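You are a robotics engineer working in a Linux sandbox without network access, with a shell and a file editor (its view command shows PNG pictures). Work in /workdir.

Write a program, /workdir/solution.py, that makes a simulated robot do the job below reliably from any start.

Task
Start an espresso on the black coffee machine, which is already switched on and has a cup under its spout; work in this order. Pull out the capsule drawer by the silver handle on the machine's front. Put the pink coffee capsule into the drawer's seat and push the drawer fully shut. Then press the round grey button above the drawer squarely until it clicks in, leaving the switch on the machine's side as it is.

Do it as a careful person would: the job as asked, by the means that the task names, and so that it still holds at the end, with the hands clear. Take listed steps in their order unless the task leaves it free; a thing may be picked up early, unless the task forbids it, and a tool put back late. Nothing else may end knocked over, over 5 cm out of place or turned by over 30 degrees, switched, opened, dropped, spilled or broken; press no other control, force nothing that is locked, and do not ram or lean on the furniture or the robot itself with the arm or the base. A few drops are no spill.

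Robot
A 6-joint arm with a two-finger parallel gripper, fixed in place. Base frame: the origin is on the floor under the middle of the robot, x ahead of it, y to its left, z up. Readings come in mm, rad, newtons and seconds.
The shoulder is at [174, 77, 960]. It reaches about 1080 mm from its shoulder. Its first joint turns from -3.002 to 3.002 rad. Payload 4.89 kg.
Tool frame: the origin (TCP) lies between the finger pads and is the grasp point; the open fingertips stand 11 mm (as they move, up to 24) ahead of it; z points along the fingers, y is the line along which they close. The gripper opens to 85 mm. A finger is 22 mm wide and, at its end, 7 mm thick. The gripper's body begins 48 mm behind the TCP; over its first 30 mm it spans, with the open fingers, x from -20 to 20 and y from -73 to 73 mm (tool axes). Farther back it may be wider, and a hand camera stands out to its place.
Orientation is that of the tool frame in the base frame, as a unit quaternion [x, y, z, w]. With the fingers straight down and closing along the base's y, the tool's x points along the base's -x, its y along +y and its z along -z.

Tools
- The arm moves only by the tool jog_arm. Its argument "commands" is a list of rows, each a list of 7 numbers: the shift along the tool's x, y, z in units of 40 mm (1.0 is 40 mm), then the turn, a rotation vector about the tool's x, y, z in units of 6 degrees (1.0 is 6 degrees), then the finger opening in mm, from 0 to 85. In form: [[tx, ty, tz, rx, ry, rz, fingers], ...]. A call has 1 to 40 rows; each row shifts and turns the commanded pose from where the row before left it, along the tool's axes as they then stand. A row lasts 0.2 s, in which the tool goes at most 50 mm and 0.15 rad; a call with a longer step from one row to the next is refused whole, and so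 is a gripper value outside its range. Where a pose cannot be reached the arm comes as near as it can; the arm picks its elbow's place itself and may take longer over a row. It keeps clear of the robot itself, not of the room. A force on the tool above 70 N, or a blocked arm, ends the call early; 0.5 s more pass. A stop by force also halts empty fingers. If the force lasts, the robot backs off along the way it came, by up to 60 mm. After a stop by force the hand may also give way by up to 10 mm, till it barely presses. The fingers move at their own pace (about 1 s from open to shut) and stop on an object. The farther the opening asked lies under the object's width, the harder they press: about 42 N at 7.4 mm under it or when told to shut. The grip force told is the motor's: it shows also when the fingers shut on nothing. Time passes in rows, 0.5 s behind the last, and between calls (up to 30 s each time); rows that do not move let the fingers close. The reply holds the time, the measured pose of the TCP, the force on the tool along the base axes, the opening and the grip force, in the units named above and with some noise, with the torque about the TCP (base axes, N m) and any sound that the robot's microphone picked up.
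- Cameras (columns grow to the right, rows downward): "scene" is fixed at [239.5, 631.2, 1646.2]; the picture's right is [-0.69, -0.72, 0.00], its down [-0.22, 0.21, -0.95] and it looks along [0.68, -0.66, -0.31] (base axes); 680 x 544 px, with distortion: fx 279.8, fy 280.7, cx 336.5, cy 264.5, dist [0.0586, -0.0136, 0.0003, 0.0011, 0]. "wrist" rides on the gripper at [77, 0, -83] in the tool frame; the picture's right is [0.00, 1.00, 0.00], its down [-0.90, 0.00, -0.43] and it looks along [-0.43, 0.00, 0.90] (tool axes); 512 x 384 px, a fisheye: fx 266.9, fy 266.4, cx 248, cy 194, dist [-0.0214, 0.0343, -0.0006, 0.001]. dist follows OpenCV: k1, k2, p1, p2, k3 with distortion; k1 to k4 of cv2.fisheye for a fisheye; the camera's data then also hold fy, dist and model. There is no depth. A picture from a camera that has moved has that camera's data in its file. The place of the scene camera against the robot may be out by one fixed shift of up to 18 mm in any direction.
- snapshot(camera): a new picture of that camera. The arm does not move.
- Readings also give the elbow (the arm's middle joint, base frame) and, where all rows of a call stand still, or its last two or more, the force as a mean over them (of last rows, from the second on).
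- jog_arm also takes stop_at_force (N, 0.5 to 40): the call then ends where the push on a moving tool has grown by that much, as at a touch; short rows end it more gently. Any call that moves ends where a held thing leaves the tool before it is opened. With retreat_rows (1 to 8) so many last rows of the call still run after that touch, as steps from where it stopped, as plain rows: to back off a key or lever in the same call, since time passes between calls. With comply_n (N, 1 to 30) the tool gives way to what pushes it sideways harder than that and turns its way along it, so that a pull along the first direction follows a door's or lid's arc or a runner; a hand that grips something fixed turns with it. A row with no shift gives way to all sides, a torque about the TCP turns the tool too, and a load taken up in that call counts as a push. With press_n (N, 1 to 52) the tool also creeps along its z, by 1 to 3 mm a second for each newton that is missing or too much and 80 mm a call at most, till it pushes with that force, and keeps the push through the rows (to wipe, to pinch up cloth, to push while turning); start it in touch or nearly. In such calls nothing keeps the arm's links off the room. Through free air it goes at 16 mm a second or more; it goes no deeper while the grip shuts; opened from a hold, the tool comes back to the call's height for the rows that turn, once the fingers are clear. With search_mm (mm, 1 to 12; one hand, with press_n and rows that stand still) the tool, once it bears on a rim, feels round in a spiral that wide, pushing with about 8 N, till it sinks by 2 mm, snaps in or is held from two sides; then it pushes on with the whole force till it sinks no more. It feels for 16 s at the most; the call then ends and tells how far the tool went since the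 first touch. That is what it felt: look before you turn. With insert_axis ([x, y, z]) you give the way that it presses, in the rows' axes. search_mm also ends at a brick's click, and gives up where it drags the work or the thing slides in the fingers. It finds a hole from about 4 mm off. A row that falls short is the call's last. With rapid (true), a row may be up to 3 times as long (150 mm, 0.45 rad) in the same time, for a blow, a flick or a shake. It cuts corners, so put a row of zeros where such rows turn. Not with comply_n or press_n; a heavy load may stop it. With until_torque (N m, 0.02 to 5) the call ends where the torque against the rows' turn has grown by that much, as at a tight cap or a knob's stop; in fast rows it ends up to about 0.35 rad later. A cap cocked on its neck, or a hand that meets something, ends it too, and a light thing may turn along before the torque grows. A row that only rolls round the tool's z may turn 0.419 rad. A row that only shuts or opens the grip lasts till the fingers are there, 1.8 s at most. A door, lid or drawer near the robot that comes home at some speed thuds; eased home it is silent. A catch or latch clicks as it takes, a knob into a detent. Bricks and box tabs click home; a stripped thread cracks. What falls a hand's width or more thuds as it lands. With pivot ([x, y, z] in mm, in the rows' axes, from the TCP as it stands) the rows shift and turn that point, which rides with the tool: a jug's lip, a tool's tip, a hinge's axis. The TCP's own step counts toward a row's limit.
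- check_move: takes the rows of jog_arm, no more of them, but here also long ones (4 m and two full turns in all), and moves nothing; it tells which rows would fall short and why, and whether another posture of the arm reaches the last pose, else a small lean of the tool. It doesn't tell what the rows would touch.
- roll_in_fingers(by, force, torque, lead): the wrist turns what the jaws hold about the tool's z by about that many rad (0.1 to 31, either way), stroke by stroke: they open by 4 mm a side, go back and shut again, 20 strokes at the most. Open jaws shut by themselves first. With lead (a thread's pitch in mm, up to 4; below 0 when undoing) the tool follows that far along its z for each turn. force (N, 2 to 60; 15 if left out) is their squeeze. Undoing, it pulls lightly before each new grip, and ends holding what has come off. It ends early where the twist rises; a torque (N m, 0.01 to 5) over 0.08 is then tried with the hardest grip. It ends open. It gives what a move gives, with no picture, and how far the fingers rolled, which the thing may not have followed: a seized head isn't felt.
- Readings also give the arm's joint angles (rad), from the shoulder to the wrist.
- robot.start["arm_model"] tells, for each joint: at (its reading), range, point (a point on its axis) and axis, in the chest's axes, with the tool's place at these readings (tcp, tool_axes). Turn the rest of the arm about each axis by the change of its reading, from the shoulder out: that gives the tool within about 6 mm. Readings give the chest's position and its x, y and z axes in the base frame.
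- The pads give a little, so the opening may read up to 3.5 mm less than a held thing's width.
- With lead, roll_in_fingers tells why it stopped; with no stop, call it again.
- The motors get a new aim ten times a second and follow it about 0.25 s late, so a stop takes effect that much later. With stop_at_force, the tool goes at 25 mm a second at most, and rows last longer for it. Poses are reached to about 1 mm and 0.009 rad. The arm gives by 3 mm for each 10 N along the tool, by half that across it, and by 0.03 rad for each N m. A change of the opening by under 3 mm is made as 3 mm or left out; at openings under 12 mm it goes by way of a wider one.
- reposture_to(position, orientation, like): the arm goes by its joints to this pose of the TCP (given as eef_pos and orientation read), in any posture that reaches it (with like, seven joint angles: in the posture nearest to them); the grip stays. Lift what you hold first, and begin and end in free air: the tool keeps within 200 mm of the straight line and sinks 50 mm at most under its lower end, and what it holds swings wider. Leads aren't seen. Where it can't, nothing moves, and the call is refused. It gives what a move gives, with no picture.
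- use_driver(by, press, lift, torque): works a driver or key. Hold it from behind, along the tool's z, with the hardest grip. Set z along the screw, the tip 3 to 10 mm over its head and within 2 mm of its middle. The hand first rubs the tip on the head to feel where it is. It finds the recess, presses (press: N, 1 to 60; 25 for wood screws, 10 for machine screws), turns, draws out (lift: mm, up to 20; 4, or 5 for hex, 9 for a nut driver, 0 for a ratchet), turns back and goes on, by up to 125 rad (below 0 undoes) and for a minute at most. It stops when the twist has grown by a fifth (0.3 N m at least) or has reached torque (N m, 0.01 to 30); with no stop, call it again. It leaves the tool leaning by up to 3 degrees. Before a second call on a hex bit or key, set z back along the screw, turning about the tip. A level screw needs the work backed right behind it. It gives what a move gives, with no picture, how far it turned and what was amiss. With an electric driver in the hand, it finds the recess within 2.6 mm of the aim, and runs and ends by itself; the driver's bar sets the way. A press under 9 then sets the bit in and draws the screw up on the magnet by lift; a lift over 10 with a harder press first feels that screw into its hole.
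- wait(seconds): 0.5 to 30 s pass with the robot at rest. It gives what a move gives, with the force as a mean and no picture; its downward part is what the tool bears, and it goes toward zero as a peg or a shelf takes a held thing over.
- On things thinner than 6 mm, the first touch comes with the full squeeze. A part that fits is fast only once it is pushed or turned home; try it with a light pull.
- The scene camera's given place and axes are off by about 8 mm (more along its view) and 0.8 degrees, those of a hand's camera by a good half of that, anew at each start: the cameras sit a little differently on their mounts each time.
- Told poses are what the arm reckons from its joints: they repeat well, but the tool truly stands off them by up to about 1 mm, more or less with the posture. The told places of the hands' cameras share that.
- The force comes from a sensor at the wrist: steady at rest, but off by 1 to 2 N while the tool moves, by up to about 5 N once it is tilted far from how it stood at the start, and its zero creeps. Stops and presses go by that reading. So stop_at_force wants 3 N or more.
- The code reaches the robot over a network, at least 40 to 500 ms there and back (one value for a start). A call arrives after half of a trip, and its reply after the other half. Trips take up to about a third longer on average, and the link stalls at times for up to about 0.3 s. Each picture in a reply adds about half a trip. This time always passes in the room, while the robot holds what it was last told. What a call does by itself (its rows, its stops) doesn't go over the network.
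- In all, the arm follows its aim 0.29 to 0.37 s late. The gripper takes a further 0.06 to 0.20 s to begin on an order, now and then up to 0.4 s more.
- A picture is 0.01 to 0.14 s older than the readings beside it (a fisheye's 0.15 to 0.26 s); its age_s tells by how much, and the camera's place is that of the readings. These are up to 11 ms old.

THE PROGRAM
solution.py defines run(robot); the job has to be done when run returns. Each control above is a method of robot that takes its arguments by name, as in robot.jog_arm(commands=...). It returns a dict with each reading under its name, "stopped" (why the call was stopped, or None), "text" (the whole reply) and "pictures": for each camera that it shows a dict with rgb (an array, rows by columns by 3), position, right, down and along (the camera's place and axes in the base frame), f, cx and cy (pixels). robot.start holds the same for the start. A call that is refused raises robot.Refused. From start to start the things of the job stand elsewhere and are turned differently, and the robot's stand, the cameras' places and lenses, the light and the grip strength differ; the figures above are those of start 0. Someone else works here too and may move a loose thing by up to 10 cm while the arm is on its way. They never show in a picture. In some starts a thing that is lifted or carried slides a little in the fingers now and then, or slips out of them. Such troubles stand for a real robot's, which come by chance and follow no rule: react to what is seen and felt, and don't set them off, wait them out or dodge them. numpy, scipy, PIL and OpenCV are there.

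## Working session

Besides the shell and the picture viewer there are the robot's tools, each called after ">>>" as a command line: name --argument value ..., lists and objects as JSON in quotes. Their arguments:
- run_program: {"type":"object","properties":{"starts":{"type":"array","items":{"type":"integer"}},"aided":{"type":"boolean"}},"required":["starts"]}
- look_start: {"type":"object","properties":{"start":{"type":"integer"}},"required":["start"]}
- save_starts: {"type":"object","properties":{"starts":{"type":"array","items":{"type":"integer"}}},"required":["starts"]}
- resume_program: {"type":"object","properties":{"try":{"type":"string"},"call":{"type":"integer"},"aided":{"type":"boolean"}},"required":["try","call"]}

Start 0 reads:
time_s: 0.0
eef_pos: [343.6, -180.4, 1335.9]
orientation: [0.0, 1.0, 0.0, 0.001]
ft_force: [0.0, 0.0, 0.0]
torque: [0.0, 0.0, 0.0]
gripper_width: 85.2
grip_force: 0.1
joint angles: [-0.977, -0.293, 0.0, 1.295, 1.004, 1.571, -0.977]
elbow: [-3.1, 105.1, 1367.0]
chest position: [0.1, -0.1, 960.0]
chest axes: [[1.0, -0.0002, 0.0], [0.0002, 1.0, 0.0], [0.0, 0.0, 1.0]]
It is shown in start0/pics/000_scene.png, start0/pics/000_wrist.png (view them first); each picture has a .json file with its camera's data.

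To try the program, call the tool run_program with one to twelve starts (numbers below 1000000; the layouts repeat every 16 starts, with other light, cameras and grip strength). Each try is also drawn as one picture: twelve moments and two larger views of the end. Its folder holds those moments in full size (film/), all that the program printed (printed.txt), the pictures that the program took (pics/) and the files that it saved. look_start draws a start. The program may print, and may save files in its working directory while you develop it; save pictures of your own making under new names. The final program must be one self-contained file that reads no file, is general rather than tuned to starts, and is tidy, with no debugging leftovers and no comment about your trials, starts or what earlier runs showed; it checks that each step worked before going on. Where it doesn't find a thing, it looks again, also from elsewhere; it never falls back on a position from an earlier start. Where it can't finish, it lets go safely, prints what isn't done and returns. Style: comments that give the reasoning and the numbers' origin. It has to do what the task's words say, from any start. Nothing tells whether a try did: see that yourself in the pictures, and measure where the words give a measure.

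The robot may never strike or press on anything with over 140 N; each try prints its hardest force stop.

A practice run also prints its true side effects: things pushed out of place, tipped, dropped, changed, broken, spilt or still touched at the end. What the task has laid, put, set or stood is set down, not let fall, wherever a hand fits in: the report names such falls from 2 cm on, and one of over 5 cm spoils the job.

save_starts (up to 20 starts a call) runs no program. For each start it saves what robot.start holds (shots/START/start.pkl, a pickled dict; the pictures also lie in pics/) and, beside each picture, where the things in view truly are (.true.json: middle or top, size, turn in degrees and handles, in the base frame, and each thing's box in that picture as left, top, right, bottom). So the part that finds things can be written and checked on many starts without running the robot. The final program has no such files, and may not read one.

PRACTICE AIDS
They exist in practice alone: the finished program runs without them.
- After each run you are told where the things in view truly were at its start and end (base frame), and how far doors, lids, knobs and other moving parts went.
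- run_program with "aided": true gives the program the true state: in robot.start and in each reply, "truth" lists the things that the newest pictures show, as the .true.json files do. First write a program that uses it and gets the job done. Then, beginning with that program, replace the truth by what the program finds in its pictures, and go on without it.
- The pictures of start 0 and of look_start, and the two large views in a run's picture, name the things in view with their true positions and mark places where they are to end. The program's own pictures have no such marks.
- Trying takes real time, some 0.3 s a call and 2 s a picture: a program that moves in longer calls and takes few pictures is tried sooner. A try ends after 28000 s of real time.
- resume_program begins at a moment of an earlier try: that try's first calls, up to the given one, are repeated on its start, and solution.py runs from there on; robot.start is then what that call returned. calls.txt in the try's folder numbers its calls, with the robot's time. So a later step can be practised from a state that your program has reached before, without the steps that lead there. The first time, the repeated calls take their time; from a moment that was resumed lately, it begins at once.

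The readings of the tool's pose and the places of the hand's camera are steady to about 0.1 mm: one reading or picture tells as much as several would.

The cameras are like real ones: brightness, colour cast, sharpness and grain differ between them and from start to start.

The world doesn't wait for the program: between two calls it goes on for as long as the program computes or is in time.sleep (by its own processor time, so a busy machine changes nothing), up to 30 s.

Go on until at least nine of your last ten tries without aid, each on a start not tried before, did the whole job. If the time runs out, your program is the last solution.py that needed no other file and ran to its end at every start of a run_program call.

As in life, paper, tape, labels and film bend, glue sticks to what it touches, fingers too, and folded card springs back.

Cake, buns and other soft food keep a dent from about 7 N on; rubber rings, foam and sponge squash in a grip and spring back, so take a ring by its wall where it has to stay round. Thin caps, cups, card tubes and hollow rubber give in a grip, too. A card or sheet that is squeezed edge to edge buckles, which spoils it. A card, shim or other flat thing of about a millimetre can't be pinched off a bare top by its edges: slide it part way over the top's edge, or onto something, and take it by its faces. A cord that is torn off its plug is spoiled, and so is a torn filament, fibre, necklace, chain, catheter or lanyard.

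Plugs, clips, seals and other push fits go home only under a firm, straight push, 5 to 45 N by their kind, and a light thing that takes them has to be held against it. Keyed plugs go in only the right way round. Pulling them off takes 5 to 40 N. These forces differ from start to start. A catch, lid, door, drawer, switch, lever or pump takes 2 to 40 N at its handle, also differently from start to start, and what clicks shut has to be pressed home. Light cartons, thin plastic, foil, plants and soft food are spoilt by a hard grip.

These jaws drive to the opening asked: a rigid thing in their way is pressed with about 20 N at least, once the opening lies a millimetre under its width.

```bash
cd /workdir; ls -laR . | head -50; cat start0/pics/*.json; nproc; python3 -V; pip list 2>/dev/null
```

```text
.:
total 16
drwxr-xr-x  4 agent agent 4096 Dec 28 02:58 .
drwxr-xr-x 22 root  root  4096 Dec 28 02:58 ..
drwxr-xr-x  2 agent agent 4096 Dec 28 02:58 pics
drwxr-xr-x  3 agent agent 4096 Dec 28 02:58 start0

./pics:
total 8
drwxr-xr-x 2 agent agent 4096 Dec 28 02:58 .
drwxr-xr-x 4 agent agent 4096 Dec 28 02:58 ..

./start0:
total 12
drwxr-xr-x 3 agent agent 4096 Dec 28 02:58 .
drwxr-xr-x 4 agent agent 4096 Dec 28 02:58 ..
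drwxr-xr-x 2 agent agent 4096 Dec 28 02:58 pics

./start0/pics:
total 912
drwxr-xr-x 2 agent agent   4096 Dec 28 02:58 .
drwxr-xr-x 3 agent agent   4096 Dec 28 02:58 ..
-rw-r--r-- 1 agent agent    273 Jan  1  1970 000_scene.json
-rw-r--r-- 1 agent agent 652275 Jan  1  1970 000_scene.png
-rw-r--r-- 1 agent agent    271 Jan  1  1970 000_wrist.json
-rw-r--r-- 1 agent agent 259041 Jan  1  1970 000_wrist.png
{"position": [239.5, 631.2, 1646.2], "right": [-0.6941, -0.7198, 0.0], "down": [-0.2226, 0.2146, -0.951], "along": [0.6846, -0.6601, -0.3092], "f": 279.8, "cx": 336.5, "cy": 264.5, "fy": 280.7, "dist": [0.0586, -0.0136, 0.0003, 0.0011, 0], "model": "radial", "age_s": 0.09}{"position": [266.5, -180.4, 1417.6], "right": [-0.0001, 1.0, 0.0006], "down": [0.9017, -0.0002, 0.4324], "along": [0.4324, 0.0006, -0.9017], "f": 266.9, "cx": 248.0, "cy": 194.0, "fy": 266.4, "dist": [-0.0214, 0.0343, -0.0006, 0.001], "model": "fisheye", "age_s": 0.227}2
Python 3.13.15
```

View /workdir/start0/pics/000_scene.png

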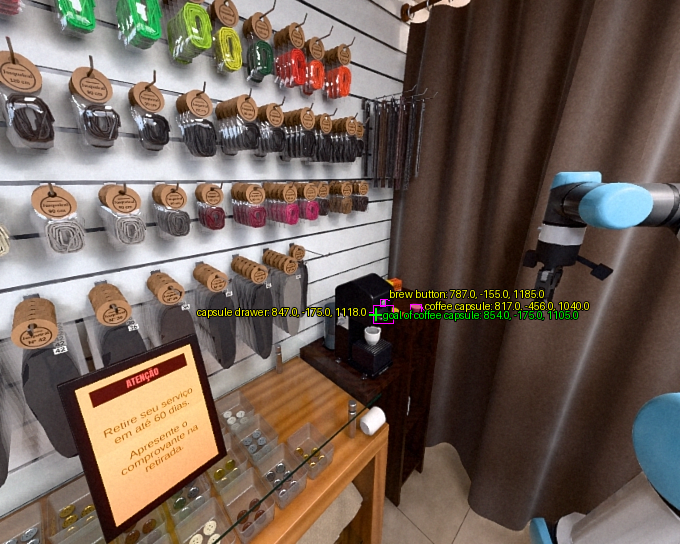

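View /workdir/start0/pics/000_wrist.png

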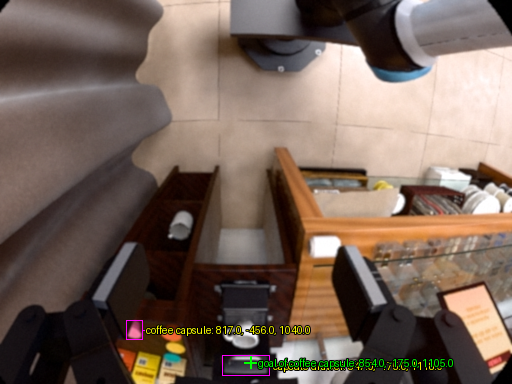

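>>> save_starts --starts '[0,1,2,3,4,5,6,7,8,9,10,11,12,13,14,15]'

```text
shots/0: start.pkl, pics/000_scene.true.json, pics/000_wrist.true.json
shots/1: start.pkl, pics/000_scene.true.json, pics/000_wrist.true.json
shots/2: start.pkl, pics/000_scene.true.json, pics/000_wrist.true.json
shots/3: start.pkl, pics/000_scene.true.json, pics/000_wrist.true.json
shots/4: start.pkl, pics/000_scene.true.json, pics/000_wrist.true.json
shots/5: start.pkl, pics/000_scene.true.json, pics/000_wrist.true.json
shots/6: start.pkl, pics/000_scene.true.json, pics/000_wrist.true.json
shots/7: start.pkl, pics/000_scene.true.json, pics/000_wrist.true.json
shots/8: start.pkl, pics/000_scene.true.json, pics/000_wrist.true.json
shots/9: start.pkl, pics/000_scene.true.json, pics/000_wrist.true.json
shots/10: start.pkl, pics/000_scene.true.json, pics/000_wrist.true.json
shots/11: start.pkl, pics/000_scene.true.json, pics/000_wrist.true.json
shots/12: start.pkl, pics/000_scene.true.json, pics/000_wrist.true.json
shots/13: start.pkl, pics/000_scene.true.json, pics/000_wrist.true.json
shots/14: start.pkl, pics/000_scene.true.json, pics/000_wrist.true.json
shots/15: start.pkl, pics/000_scene.true.json, pics/000_wrist.true.json
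```

>>> look_start --start 1

```text
time_s: 0.0
eef_pos: [349.1, 169.2, 1335.5]
orientation: [0.0, 1.0, 0.0, 0.0]
ft_force: [0.0, 0.0, 0.0]
torque: [0.0, 0.0, 0.0]
gripper_width: 85.3
grip_force: 0.0
joint angles: [0.119, -0.295, 0.0, 1.297, 1.004, 1.571, 0.119]
elbow: [-63.3, -8.2, 1367.0]
chest position: [0.1, -0.1, 959.9]
chest axes: [[1.0, -0.0002, 0.0], [0.0002, 1.0, 0.0], [0.0, 0.0, 1.0]]
pictures: runs/002_start1/pics/000_scene.png, runs/002_start1/pics/000_wrist.png
```

```bash
cd /workdir; ls -R shots/0 runs; cat shots/0/pics/*.true.json; python3 -c "
import pickle
d=pickle.load(open('shots/0/start.pkl','rb'))
for k,v in d.items():
    if k=='pictures':
        for c,p in v.items():
            print(c,{a:(b if a!='rgb' else b.shape) for a,b in p.items()})
    else: print(k,v)
import cv2,scipy,numpy;print(cv2.__version__,scipy.__version__,numpy.__version__)
"
```

```text
runs:
002_start1

runs/002_start1:
pics

runs/002_start1/pics:
000_scene.json
000_scene.png
000_wrist.json
000_wrist.png

shots/0:
pics
start.pkl

shots/0/pics:
000_scene.json
000_scene.png
000_scene.true.json
000_wrist.json
000_wrist.png
000_wrist.true.json
{"time_s": 0.0, "things": [{"name": "capsule drawer", "centre": [847.0, -175.0, 1118.0], "handles": [[776.0, -175.0, 1125.0]], "moves": "slides", "axis": [-1.0, 0.0, 0.0], "now": 0.0, "shut_open": [0.0, 110.0], "box": [373, 305, 393, 323]}, {"name": "coffee capsule", "centre": [817.0, -456.0, 1040.0], "size": [46.0, 44.0, 31.0], "yaw": -157.0, "tilt": 0, "foot_top_z": [1025.0, 1056.0], "box": [410, 304, 421, 314]}, {"name": "capsule seat", "top": [854.0, -175.0, 1105.0], "size": [80.0, 80.0], "yaw": -90.0}, {"name": "brew button", "centre": [787.0, -155.0, 1185.0], "handles": [[783.0, -155.0, 1185.0]], "moves": "slides", "axis": [1.0, 0.0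, 0.0], "now": -0.0, "shut_open": [0.0, 4.0], "box": [380, 299, 385, 306]}]}{"time_s": 0.0, "things": [{"name": "capsule drawer", "centre": [847.0, -175.0, 1118.0], "handles": [[776.0, -175.0, 1125.0]], "moves": "slides", "axis": [-1.0, 0.0, 0.0], "now": 0.0, "shut_open": [0.0, 110.0], "box": [222, 355, 269, 375]}, {"name": "coffee capsule", "centre": [817.0, -456.0, 1040.0], "size": [46.0, 44.0, 31.0], "yaw": -157.0, "tilt": 0, "foot_top_z": [1025.0, 1056.0], "box": [126, 320, 142, 339]}, {"name": "capsule seat", "top": [854.0, -175.0, 1105.0], "size": [80.0, 80.0], "yaw": -90.0}, {"name": "brew button", "centre": [787.0, -155.0, 1185.0], "handles": [[783.0, -155.0, 1185.0]], "moves": "slides", "axis": [1.0, 0.0, 0.0], "now": -0.0, "shut_open": [0.0, 4.0]}]}stopped None
text time_s: 0.0
eef_pos: [343.6, -180.4, 1335.9]
orientation: [0.0, 1.0, 0.0, 0.001]
ft_force: [0.0, 0.0, 0.0]
torque: [0.0, 0.0, 0.0]
gripper_width: 85.2
grip_force: 0.1
joint angles: [-0.977, -0.293, 0.0, 1.295, 1.004, 1.571, -0.977]
elbow: [-3.1, 105.1, 1367.0]
chest position: [0.1, -0.1, 960.0]
chest axes: [[1.0, -0.0002, 0.0], [0.0002, 1.0, 0.0], [0.0, 0.0, 1.0]]
time_s 0.0
eef_pos [343.6, -180.4, 1335.9]
orientation [0.0, 1.0, 0.0, 0.001]
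ft_force [0.0, 0.0, 0.0]
torque [0.0, 0.0, 0.0]
gripper_width 85.2
grip_force 0.1
joint angles [-0.977, -0.293, 0.0, 1.295, 1.004, 1.571, -0.977]
elbow [-3.1, 105.1, 1367.0]
chest position [0.1, -0.1, 960.0]
chest axes [[1.0, -0.0002, 0.0], [0.0002, 1.0, 0.0], [0.0, 0.0, 1.0]]
scene {'position': array([ 239.5,  631.2, 1646.2]), 'right': array([-0.6941, -0.7198,  0.    ]), 'down': array([-0.2226,  0.2146, -0.951 ]), 'along': array([ 0.6846, -0.6601, -0.3092]), 'f': 279.8, 'cx': 336.5, 'cy': 264.5, 'fy': 280.7, 'dist': array([ 0.0586, -0.0136,  0.0003,  0.0011,  0.    ]), 'model': 'radial', 'age_s': 0.09, 'rgb': (544, 680, 3)}
wrist {'position': array([ 266.5, -180.4, 1417.6]), 'right': array([-1.e-04,  1.e+00,  6.e-04]), 'down': array([ 9.017e-01, -2.000e-04,  4.324e-01]), 'along': array([ 4.324e-01,  6.000e-04, -9.017e-01]), 'f': 266.9, 'cx': 248.0, 'cy': 194.0, 'fy': 266.4, 'dist': array([-0.0214,  0.0343, -0.0006,  0.001 ]), 'model': 'fisheye', 'age_s': 0.227, 'rgb': (384, 512, 3)}
arm_model {'at': [-0.97686, -0.29252, 0.0, 1.29503, 1.00374, 1.5701, -0.97686], 'range': [[-2.96706, 2.96706], [-1.65806, 1.95477], [0.0, 0.0], [0.03491, 2.86234], [-1.15192, 4.76475], [-2.96706, 2.96706], [-3.05433, 3.05433]], 'point': [[60.0, 0.0, 0.0], [174.4, 77.2, 0.0], [174.4, 77.2, 0.0], [-2.8, 105.5, 406.9], [182.1, -168.3, 617.9], [287.4, -97.3, 617.9], [343.5, -180.2, 518.0]], 'axis': [[0.0, 0.0, 1.0], [0.8288, 0.5596, 0.0], [0.0, 0.0, 0.0], [0.8288, 0.5596, 0.0], [-0.8288, -0.5596, 0.0], [-0.5596, 0.8288, -0.0012], [0.0013, -0.0006, -1.0]], 'slides': [False, False, False, False, False, False, False], 'tcp': [343.6, -180.3, 376.0], 'tool_axes': [[-1.0, 0.0001, -0.0013], [0.0001, 1.0, -0.0006], [0.0013, -0.0006, -1.0]]}
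4.12.0 1.16.1 2.3.5
```

View /workdir/runs/002_start1/pics/000_scene.png

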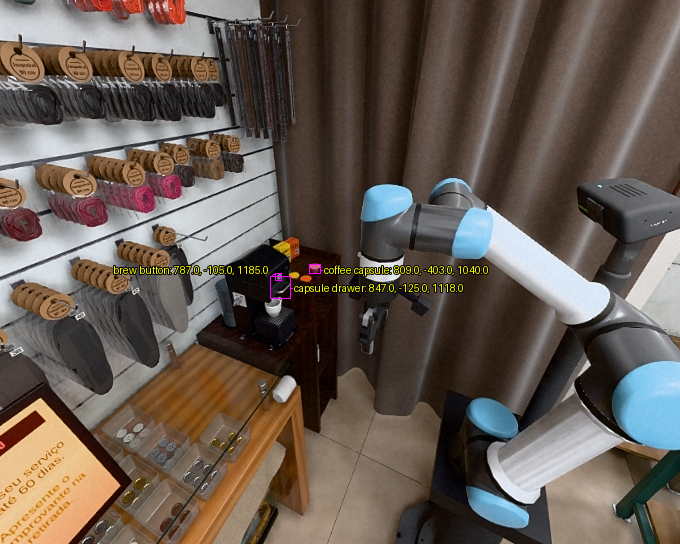

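View /workdir/runs/002_start1/pics/000_wrist.png

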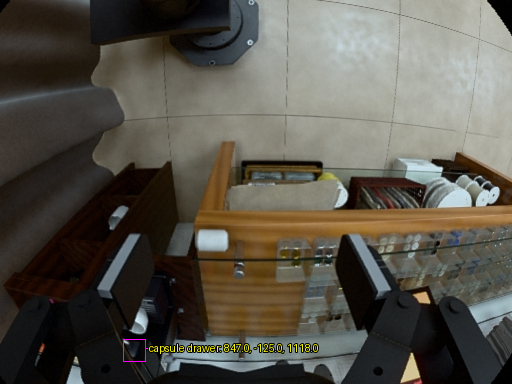

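```bash
cd /workdir; cat > tab.py <<'E'
import pickle,json,numpy as np
from PIL import Image
ims=[];ws=[]
for s in range(16):
    d=pickle.load(open(f'shots/{s}/start.pkl','rb'))
    print('==',s,d['eef_pos'],d['orientation'],d['joint angles'],d['chest position'],d['pictures']['scene']['position'],d['pictures']['scene']['f'],d['pictures']['wrist']['f'],d['pictures']['wrist']['rgb'].shape,d['pictures']['scene']['rgb'].shape)
    t=json.load(open(f'shots/{s}/pics/000_scene.true.json'))
    for x in t['things']:
        print('   ',x)
    ims.append(d['pictures']['scene']['rgb']);ws.append(d['pictures']['wrist']['rgb'])
for k in range(2):
    a=np.vstack([np.hstack(ims[8*k+3*r:8*k+3*r+3] if r<2 else ims[8*k+6:8*k+8]+[ims[0]*0]) for r in range(3)])
    Image.fromarray(a).save(f'pics/m_scene{k}.png')
a=np.vstack([np.hstack(ws[4*r:4*r+4]) for r in range(4)])
Image.fromarray(a).save(f'pics/m_wrist.png')
E
python3 tab.py
```

```text
== 0 [343.6, -180.4, 1335.9] [0.0, 1.0, 0.0, 0.001] [-0.977, -0.293, 0.0, 1.295, 1.004, 1.571, -0.977] [0.1, -0.1, 960.0] [ 239.5  631.2 1646.2] 279.8 266.9 (384, 512, 3) (544, 680, 3)
    {'name': 'capsule drawer', 'centre': [847.0, -175.0, 1118.0], 'handles': [[776.0, -175.0, 1125.0]], 'moves': 'slides', 'axis': [-1.0, 0.0, 0.0], 'now': 0.0, 'shut_open': [0.0, 110.0], 'box': [373, 305, 393, 323]}
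    {'name': 'coffee capsule', 'centre': [817.0, -456.0, 1040.0], 'size': [46.0, 44.0, 31.0], 'yaw': -157.0, 'tilt': 0, 'foot_top_z': [1025.0, 1056.0], 'box': [410, 304, 421, 314]}
    {'name': 'capsule seat', 'top': [854.0, -175.0, 1105.0], 'size': [80.0, 80.0], 'yaw': -90.0}
    {'name': 'brew button', 'centre': [787.0, -155.0, 1185.0], 'handles': [[783.0, -155.0, 1185.0]], 'moves': 'slides', 'axis': [1.0, 0.0, 0.0], 'now': -0.0, 'shut_open': [0.0, 4.0], 'box': [380, 299, 385, 306]}
== 1 [349.1, 169.2, 1335.5] [0.0, 1.0, 0.0, 0.0] [0.119, -0.295, 0.0, 1.297, 1.004, 1.571, 0.119] [0.1, -0.1, 959.9] [ 230.   627.7 1800.3] 304.9 266.9 (384, 512, 3) (544, 680, 3)
    {'name': 'capsule drawer', 'centre': [847.0, -125.0, 1118.0], 'handles': [[776.0, -125.0, 1125.0]], 'moves': 'slides', 'axis': [-1.0, 0.0, 0.0], 'now': 0.0, 'shut_open': [0.0, 110.0], 'box': [270, 276, 290, 298]}
    {'name': 'coffee capsule', 'centre': [809.0, -403.0, 1040.0], 'size': [46.0, 44.0, 31.0], 'yaw': -163.0, 'tilt': 0, 'foot_top_z': [1025.0, 1056.0], 'box': [309, 264, 320, 273]}
    {'name': 'brew button', 'centre': [787.0, -105.0, 1185.0], 'handles': [[783.0, -105.0, 1185.0]], 'moves': 'slides', 'axis': [1.0, 0.0, 0.0], 'now': -0.0, 'shut_open': [0.0, 4.0], 'box': [275, 273, 281, 280]}
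== 2 [366.6, -126.5, 1356.8] [0.0, 1.0, -0.001, 0.0] [-0.806, -0.274, 0.0, 1.22, 0.948, 1.573, -0.806] [0.2, -0.2, 960.0] [ 239.8  630.9 1807.7] 298.3 266.9 (384, 512, 3) (544, 680, 3)
    {'name': 'capsule drawer', 'centre': [797.0, -125.0, 1118.0], 'handles': [[726.0, -125.0, 1125.0]], 'moves': 'slides', 'axis': [-1.0, 0.0, 0.0], 'now': 0.0, 'shut_open': [0.0, 110.0], 'box': [375, 375, 397, 398]}
    {'name': 'coffee capsule', 'centre': [758.0, -464.0, 1040.0], 'size': [46.0, 44.0, 31.0], 'yaw': -76.0, 'tilt': 0, 'foot_top_z': [1025.0, 1056.0], 'box': [425, 361, 437, 372]}
    {'name': 'capsule seat', 'top': [804.0, -125.0, 1105.0], 'size': [80.0, 80.0], 'yaw': -90.0}
    {'name': 'brew button', 'centre': [737.0, -105.0, 1185.0], 'handles': [[733.0, -105.0, 1185.0]], 'moves': 'slides', 'axis': [1.0, 0.0, 0.0], 'now': -0.0, 'shut_open': [0.0, 4.0], 'box': [383, 372, 390, 379]}
== 3 [377.8, -87.4, 1375.3] [-0.001, 1.0, 0.0, 0.0] [-0.688, -0.25, 0.0, 1.143, 0.895, 1.571, -0.689] [-0.1, -0.1, 960.0] [ 229.7 -627.9 1639.9] 325.6 266.9 (384, 512, 3) (544, 680, 3)
    {'name': 'capsule drawer', 'centre': [797.0, -75.0, 1118.0], 'handles': [[726.0, -75.0, 1125.0]], 'moves': 'slides', 'axis': [-1.0, 0.0, 0.0], 'now': 0.0, 'shut_open': [0.0, 110.0]}
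    {'name': 'brew button', 'centre': [737.0, -55.0, 1185.0], 'handles': [[733.0, -55.0, 1185.0]], 'moves': 'slides', 'axis': [1.0, 0.0, 0.0], 'now': -0.0, 'shut_open': [0.0, 4.0]}
== 4 [362.8, -139.4, 1335.7] [0.0, 1.0, 0.0, 0.0] [-0.845, -0.298, 0.0, 1.3, 1.002, 1.571, -0.845] [0.1, -0.1, 960.1] [ 234.9  635.4 1635.6] 276.5 266.9 (384, 512, 3) (544, 680, 3)
    {'name': 'capsule drawer', 'centre': [847.0, -75.0, 1118.0], 'handles': [[776.0, -75.0, 1125.0]], 'moves': 'slides', 'axis': [-1.0, 0.0, 0.0], 'now': 0.0, 'shut_open': [0.0, 110.0], 'box': [354, 184, 376, 205]}
    {'name': 'coffee capsule', 'centre': [810.0, -382.0, 1040.0], 'size': [46.0, 44.0, 31.0], 'yaw': 88.0, 'tilt': 0, 'foot_top_z': [1025.0, 1056.0], 'box': [403, 181, 414, 191]}
    {'name': 'capsule seat', 'top': [854.0, -75.0, 1105.0], 'size': [80.0, 80.0], 'yaw': -90.0}
    {'name': 'brew button', 'centre': [787.0, -55.0, 1185.0], 'handles': [[783.0, -55.0, 1185.0]], 'moves': 'slides', 'axis': [1.0, 0.0, 0.0], 'now': -0.0, 'shut_open': [0.0, 4.0], 'box': [363, 179, 368, 186]}
== 5 [341.8, 183.9, 1335.8] [0.0, 1.0, 0.0, 0.0] [0.169, -0.291, 0.0, 1.295, 1.004, 1.571, 0.169] [0.1, -0.0, 960.0] [ 407.8 -627.7 1639. ] 295.7 266.9 (384, 512, 3) (544, 680, 3)
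    {'name': 'capsule drawer', 'centre': [747.0, -75.0, 1118.0], 'handles': [[676.0, -75.0, 1125.0]], 'moves': 'slides', 'axis': [-1.0, 0.0, 0.0], 'now': 0.0, 'shut_open': [0.0, 110.0]}
    {'name': 'coffee capsule', 'centre': [727.0, -420.0, 1040.0], 'size': [46.0, 44.0, 31.0], 'yaw': -74.0, 'tilt': 0, 'foot_top_z': [1025.0, 1056.0]}
== 6 [343.7, -180.5, 1335.8] [0.0, 1.0, 0.0, 0.0] [-0.977, -0.291, 0.0, 1.295, 1.004, 1.571, -0.976] [0.0, -0.1, 959.9] [ 409.4 -640.7 1789.8] 334.5 266.9 (384, 512, 3) (544, 680, 3)
    {'name': 'capsule drawer', 'centre': [797.0, -125.0, 1118.0], 'handles': [[726.0, -125.0, 1125.0]], 'moves': 'slides', 'axis': [-1.0, 0.0, 0.0], 'now': 0.0, 'shut_open': [0.0, 110.0]}
    {'name': 'coffee capsule', 'centre': [772.0, -451.0, 1040.0], 'size': [46.0, 44.0, 31.0], 'yaw': -110.0, 'tilt': 0, 'foot_top_z': [1025.0, 1056.0]}
    {'name': 'capsule seat', 'top': [804.0, -125.0, 1105.0], 'size': [80.0, 80.0], 'yaw': -90.0}
    {'name': 'brew button', 'centre': [737.0, -105.0, 1185.0], 'handles': [[733.0, -105.0, 1185.0]], 'moves': 'slides', 'axis': [1.0, 0.0, 0.0], 'now': -0.0, 'shut_open': [0.0, 4.0]}
== 7 [387.6, 23.3, 1335.7] [0.0, 1.0, 0.0, 0.0] [-0.351, -0.309, 0.0, 1.306, 0.997, 1.571, -0.349] [0.1, 0.1, 960.1] [  69.8  637.4 1639. ] 280.4 266.9 (384, 512, 3) (544, 680, 3)
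    {'name': 'capsule drawer', 'centre': [652.0, 546.0, 1118.0], 'handles': [[602.0, 496.0, 1125.0]], 'moves': 'slides', 'axis': [-0.71, -0.71, 0.0], 'now': 0.0, 'shut_open': [0.0, 110.0], 'box': [248, 296, 275, 331]}
    {'name': 'coffee capsule', 'centre': [793.0, 345.0, 1040.0], 'size': [46.0, 44.0, 31.0], 'yaw': 111.0, 'tilt': 0, 'foot_top_z': [1025.0, 1056.0], 'box': [287, 274, 301, 287]}
    {'name': 'capsule seat', 'top': [657.0, 551.0, 1105.0], 'size': [80.0, 80.0], 'yaw': -45.0}
    {'name': 'brew button', 'centre': [595.0, 518.0, 1185.0], 'handles': [[592.0, 515.0, 1185.0]], 'moves': 'slides', 'axis': [0.71, 0.71, 0.0], 'now': -0.0, 'shut_open': [0.0, 4.0], 'box': [254, 296, 262, 305]}
    {'name': 'fitting room curtain', 'centre': [705.0, -124.0, 1135.0], 'corners': [[1231.0, 423.0, 22.0], [181.0, -646.0, 1835.0], [215.0, -714.0, 23.0], [1242.0, 386.0, 857.0]], 'top_z': 2252.0, 'own_corners': [[1231.0, 423.0, 22.0], [215.0, -714.0, 23.0], [209.0, -619.0, 2250.0], [1202.0, 375.0, 2250.0]], 'lies_open': 0.03, 'box': [186, -21, 693, 440]}
== 8 [330.5, 203.6, 1335.8] [0.0, 1.0, 0.0, 0.0] [0.239, -0.286, 0.0, 1.292, 1.005, 1.571, 0.239] [0.0, -0.0, 959.9] [ 231.7 -631.1 1637.3] 303.8 266.9 (384, 512, 3) (544, 680, 3)
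    {'name': 'capsule drawer', 'centre': [847.0, -75.0, 1118.0], 'handles': [[776.0, -75.0, 1125.0]], 'moves': 'slides', 'axis': [-1.0, 0.0, 0.0], 'now': 0.0, 'shut_open': [0.0, 110.0]}
    {'name': 'coffee capsule', 'centre': [820.0, -325.0, 1040.0], 'size': [46.0, 44.0, 31.0], 'yaw': 156.0, 'tilt': 0, 'foot_top_z': [1025.0, 1056.0]}
    {'name': 'capsule seat', 'top': [854.0, -75.0, 1105.0], 'size': [80.0, 80.0], 'yaw': -90.0}
== 9 [323.2, -215.9, 1334.8] [0.001, 1.0, 0.001, 0.0] [-1.091, -0.283, 0.0, 1.292, 1.007, 1.571, -1.091] [-0.1, 0.0, 959.9] [ 237.   632.5 1800.3] 273.9 266.9 (384, 512, 3) (544, 680, 3)
    {'name': 'capsule drawer', 'centre': [797.0, -125.0, 1118.0], 'handles': [[726.0, -125.0, 1125.0]], 'moves': 'slides', 'axis': [-1.0, 0.0, 0.0], 'now': 0.0, 'shut_open': [0.0, 110.0], 'box': [366, 278, 385, 295]}
    {'name': 'coffee capsule', 'centre': [756.0, -485.0, 1040.0], 'size': [46.0, 44.0, 31.0], 'yaw': 3.0, 'tilt': 0, 'foot_top_z': [1025.0, 1056.0], 'box': [413, 265, 424, 274]}
    {'name': 'brew button', 'centre': [737.0, -105.0, 1185.0], 'handles': [[733.0, -105.0, 1185.0]], 'moves': 'slides', 'axis': [1.0, 0.0, 0.0], 'now': -0.0, 'shut_open': [0.0, 4.0], 'box': [374, 275, 379, 281]}
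== 10 [343.8, 179.7, 1336.4] [0.001, 1.0, 0.0, 0.001] [0.154, -0.293, 0.0, 1.295, 1.004, 1.571, 0.155] [-0.1, 0.0, 960.0] [ 404.6  473.4 1645.9] 278.5 266.9 (384, 512, 3) (544, 680, 3)
    {'name': 'capsule drawer', 'centre': [797.0, -75.0, 1118.0], 'handles': [[726.0, -75.0, 1125.0]], 'moves': 'slides', 'axis': [-1.0, 0.0, 0.0], 'now': 0.0, 'shut_open': [0.0, 110.0], 'box': [227, 365, 257, 404]}
    {'name': 'coffee capsule', 'centre': [780.0, -352.0, 1040.0], 'size': [46.0, 44.0, 31.0], 'yaw': 41.0, 'tilt': 0, 'foot_top_z': [1025.0, 1056.0], 'box': [267, 338, 281, 352]}
    {'name': 'brew button', 'centre': [737.0, -55.0, 1185.0], 'handles': [[733.0, -55.0, 1185.0]], 'moves': 'slides', 'axis': [1.0, 0.0, 0.0], 'now': -0.0, 'shut_open': [0.0, 4.0], 'box': [236, 364, 244, 374]}
== 11 [380.3, 72.9, 1389.8] [0.001, 1.0, 0.002, -0.001] [-0.199, -0.225, 0.0, 1.079, 0.85, 1.567, -0.197] [0.1, 0.2, 959.8] [  75.7  493.5 1644.6] 296.2 266.9 (384, 512, 3) (544, 680, 3)
    {'name': 'capsule drawer', 'centre': [847.0, -175.0, 1118.0], 'handles': [[776.0, -175.0, 1125.0]], 'moves': 'slides', 'axis': [-1.0, 0.0, 0.0], 'now': 0.0, 'shut_open': [0.0, 110.0], 'box': [465, 306, 494, 322]}
    {'name': 'coffee capsule', 'centre': [795.0, -520.0, 1040.0], 'size': [46.0, 44.0, 31.0], 'yaw': 51.0, 'tilt': 0, 'foot_top_z': [1025.0, 1056.0], 'box': [556, 318, 573, 330]}
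    {'name': 'capsule seat', 'top': [854.0, -175.0, 1105.0], 'size': [80.0, 80.0], 'yaw': -90.0}
    {'name': 'brew button', 'centre': [787.0, -155.0, 1185.0], 'handles': [[783.0, -155.0, 1185.0]], 'moves': 'slides', 'axis': [1.0, 0.0, 0.0], 'now': -0.0, 'shut_open': [0.0, 4.0], 'box': [477, 298, 485, 305]}
== 12 [387.0, 31.1, 1377.6] [0.0, 1.0, -0.002, -0.003] [-0.321, -0.244, 0.0, 1.131, 0.883, 1.576, -0.323] [0.0, -0.0, 959.9] [  55.4  625.6 1641.4] 277.8 266.9 (384, 512, 3) (544, 680, 3)
    {'name': 'capsule drawer', 'centre': [797.0, -75.0, 1118.0], 'handles': [[726.0, -75.0, 1125.0]], 'moves': 'slides', 'axis': [-1.0, 0.0, 0.0], 'now': 0.0, 'shut_open': [0.0, 110.0], 'box': [170, 267, 197, 292]}
    {'name': 'coffee capsule', 'centre': [772.0, -422.0, 1040.0], 'size': [46.0, 44.0, 31.0], 'yaw': 88.0, 'tilt': 0, 'foot_top_z': [1025.0, 1056.0], 'box': [231, 252, 241, 261]}
    {'name': 'brew button', 'centre': [737.0, -55.0, 1185.0], 'handles': [[733.0, -55.0, 1185.0]], 'moves': 'slides', 'axis': [1.0, 0.0, 0.0], 'now': -0.0, 'shut_open': [0.0, 4.0], 'box': [176, 264, 183, 270]}
== 13 [316.4, -224.6, 1336.5] [-0.002, 1.0, -0.001, 0.0] [-1.122, -0.281, 0.0, 1.286, 1.007, 1.573, -1.126] [0.1, -0.0, 960.0] [ 225.3  473.2 1647. ] 256.3 266.9 (384, 512, 3) (544, 680, 3)
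    {'name': 'capsule drawer', 'centre': [797.0, -125.0, 1118.0], 'handles': [[726.0, -125.0, 1125.0]], 'moves': 'slides', 'axis': [-1.0, 0.0, 0.0], 'now': 0.0, 'shut_open': [0.0, 110.0], 'box': [193, 338, 222, 368]}
    {'name': 'coffee capsule', 'centre': [765.0, -425.0, 1040.0], 'size': [46.0, 44.0, 31.0], 'yaw': 160.0, 'tilt': 0, 'foot_top_z': [1025.0, 1056.0], 'box': [249, 321, 260, 331]}
    {'name': 'brew button', 'centre': [737.0, -105.0, 1185.0], 'handles': [[733.0, -105.0, 1185.0]], 'moves': 'slides', 'axis': [1.0, 0.0, 0.0], 'now': -0.0, 'shut_open': [0.0, 4.0], 'box': [201, 336, 209, 343]}
== 14 [255.6, -399.7, 1336.3] [0.0, 1.0, -0.002, 0.0] [-1.421, -0.04, 0.0, 1.094, 1.058, 1.571, -1.421] [-0.0, 0.1, 959.8] [ 399.5 -638.2 1629.1] 264.1 266.9 (384, 512, 3) (544, 680, 3)
    {'name': 'capsule drawer', 'centre': [797.0, -125.0, 1118.0], 'handles': [[727.0, -125.0, 1125.0]], 'moves': 'slides', 'axis': [-1.0, 0.0, 0.0], 'now': 0.0, 'shut_open': [0.0, 110.0]}
    {'name': 'coffee capsule', 'centre': [762.0, -369.0, 1040.0], 'size': [46.0, 44.0, 31.0], 'yaw': 178.0, 'tilt': 0, 'foot_top_z': [1025.0, 1056.0]}
    {'name': 'capsule seat', 'top': [804.0, -125.0, 1105.0], 'size': [80.0, 80.0], 'yaw': -90.0}
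    {'name': 'fitting room curtain', 'centre': [361.0, -636.0, 1135.0], 'corners': [[1119.0, -622.0, 22.0], [-379.0, -635.0, 1835.0], [-404.0, -707.0, 23.0], [1101.0, -656.0, 857.0]], 'top_z': 2252.0, 'own_corners': [[1119.0, -622.0, 22.0], [-404.0, -707.0, 23.0], [-340.0, -635.0, 2250.0], [1065.0, -635.0, 2250.0]], 'lies_open': 0.03, 'box': [-16, -21, 692, 550]}
== 15 [347.6, 172.2, 1334.8] [-0.001, 1.0, -0.002, -0.001] [0.131, -0.293, 0.0, 1.299, 1.004, 1.573, 0.127] [-0.1, -0.0, 960.0] [ 400.3  629.6 1795.1] 292.5 266.9 (384, 512, 3) (544, 680, 3)
    {'name': 'capsule drawer', 'centre': [797.0, -125.0, 1118.0], 'handles': [[726.0, -125.0, 1125.0]], 'moves': 'slides', 'axis': [-1.0, 0.0, 0.0], 'now': 0.0, 'shut_open': [0.0, 110.0], 'box': [230, 233, 247, 256]}
    {'name': 'coffee capsule', 'centre': [762.0, -402.0, 1040.0], 'size': [46.0, 44.0, 31.0], 'yaw': -1.0, 'tilt': 0, 'foot_top_z': [1025.0, 1056.0], 'box': [250, 209, 261, 220]}
    {'name': 'brew button', 'centre': [737.0, -105.0, 1185.0], 'handles': [[733.0, -105.0, 1185.0]], 'moves': 'slides', 'axis': [1.0, 0.0, 0.0], 'now': -0.0, 'shut_open': [0.0, 4.0], 'box': [232, 229, 238, 236]}
```

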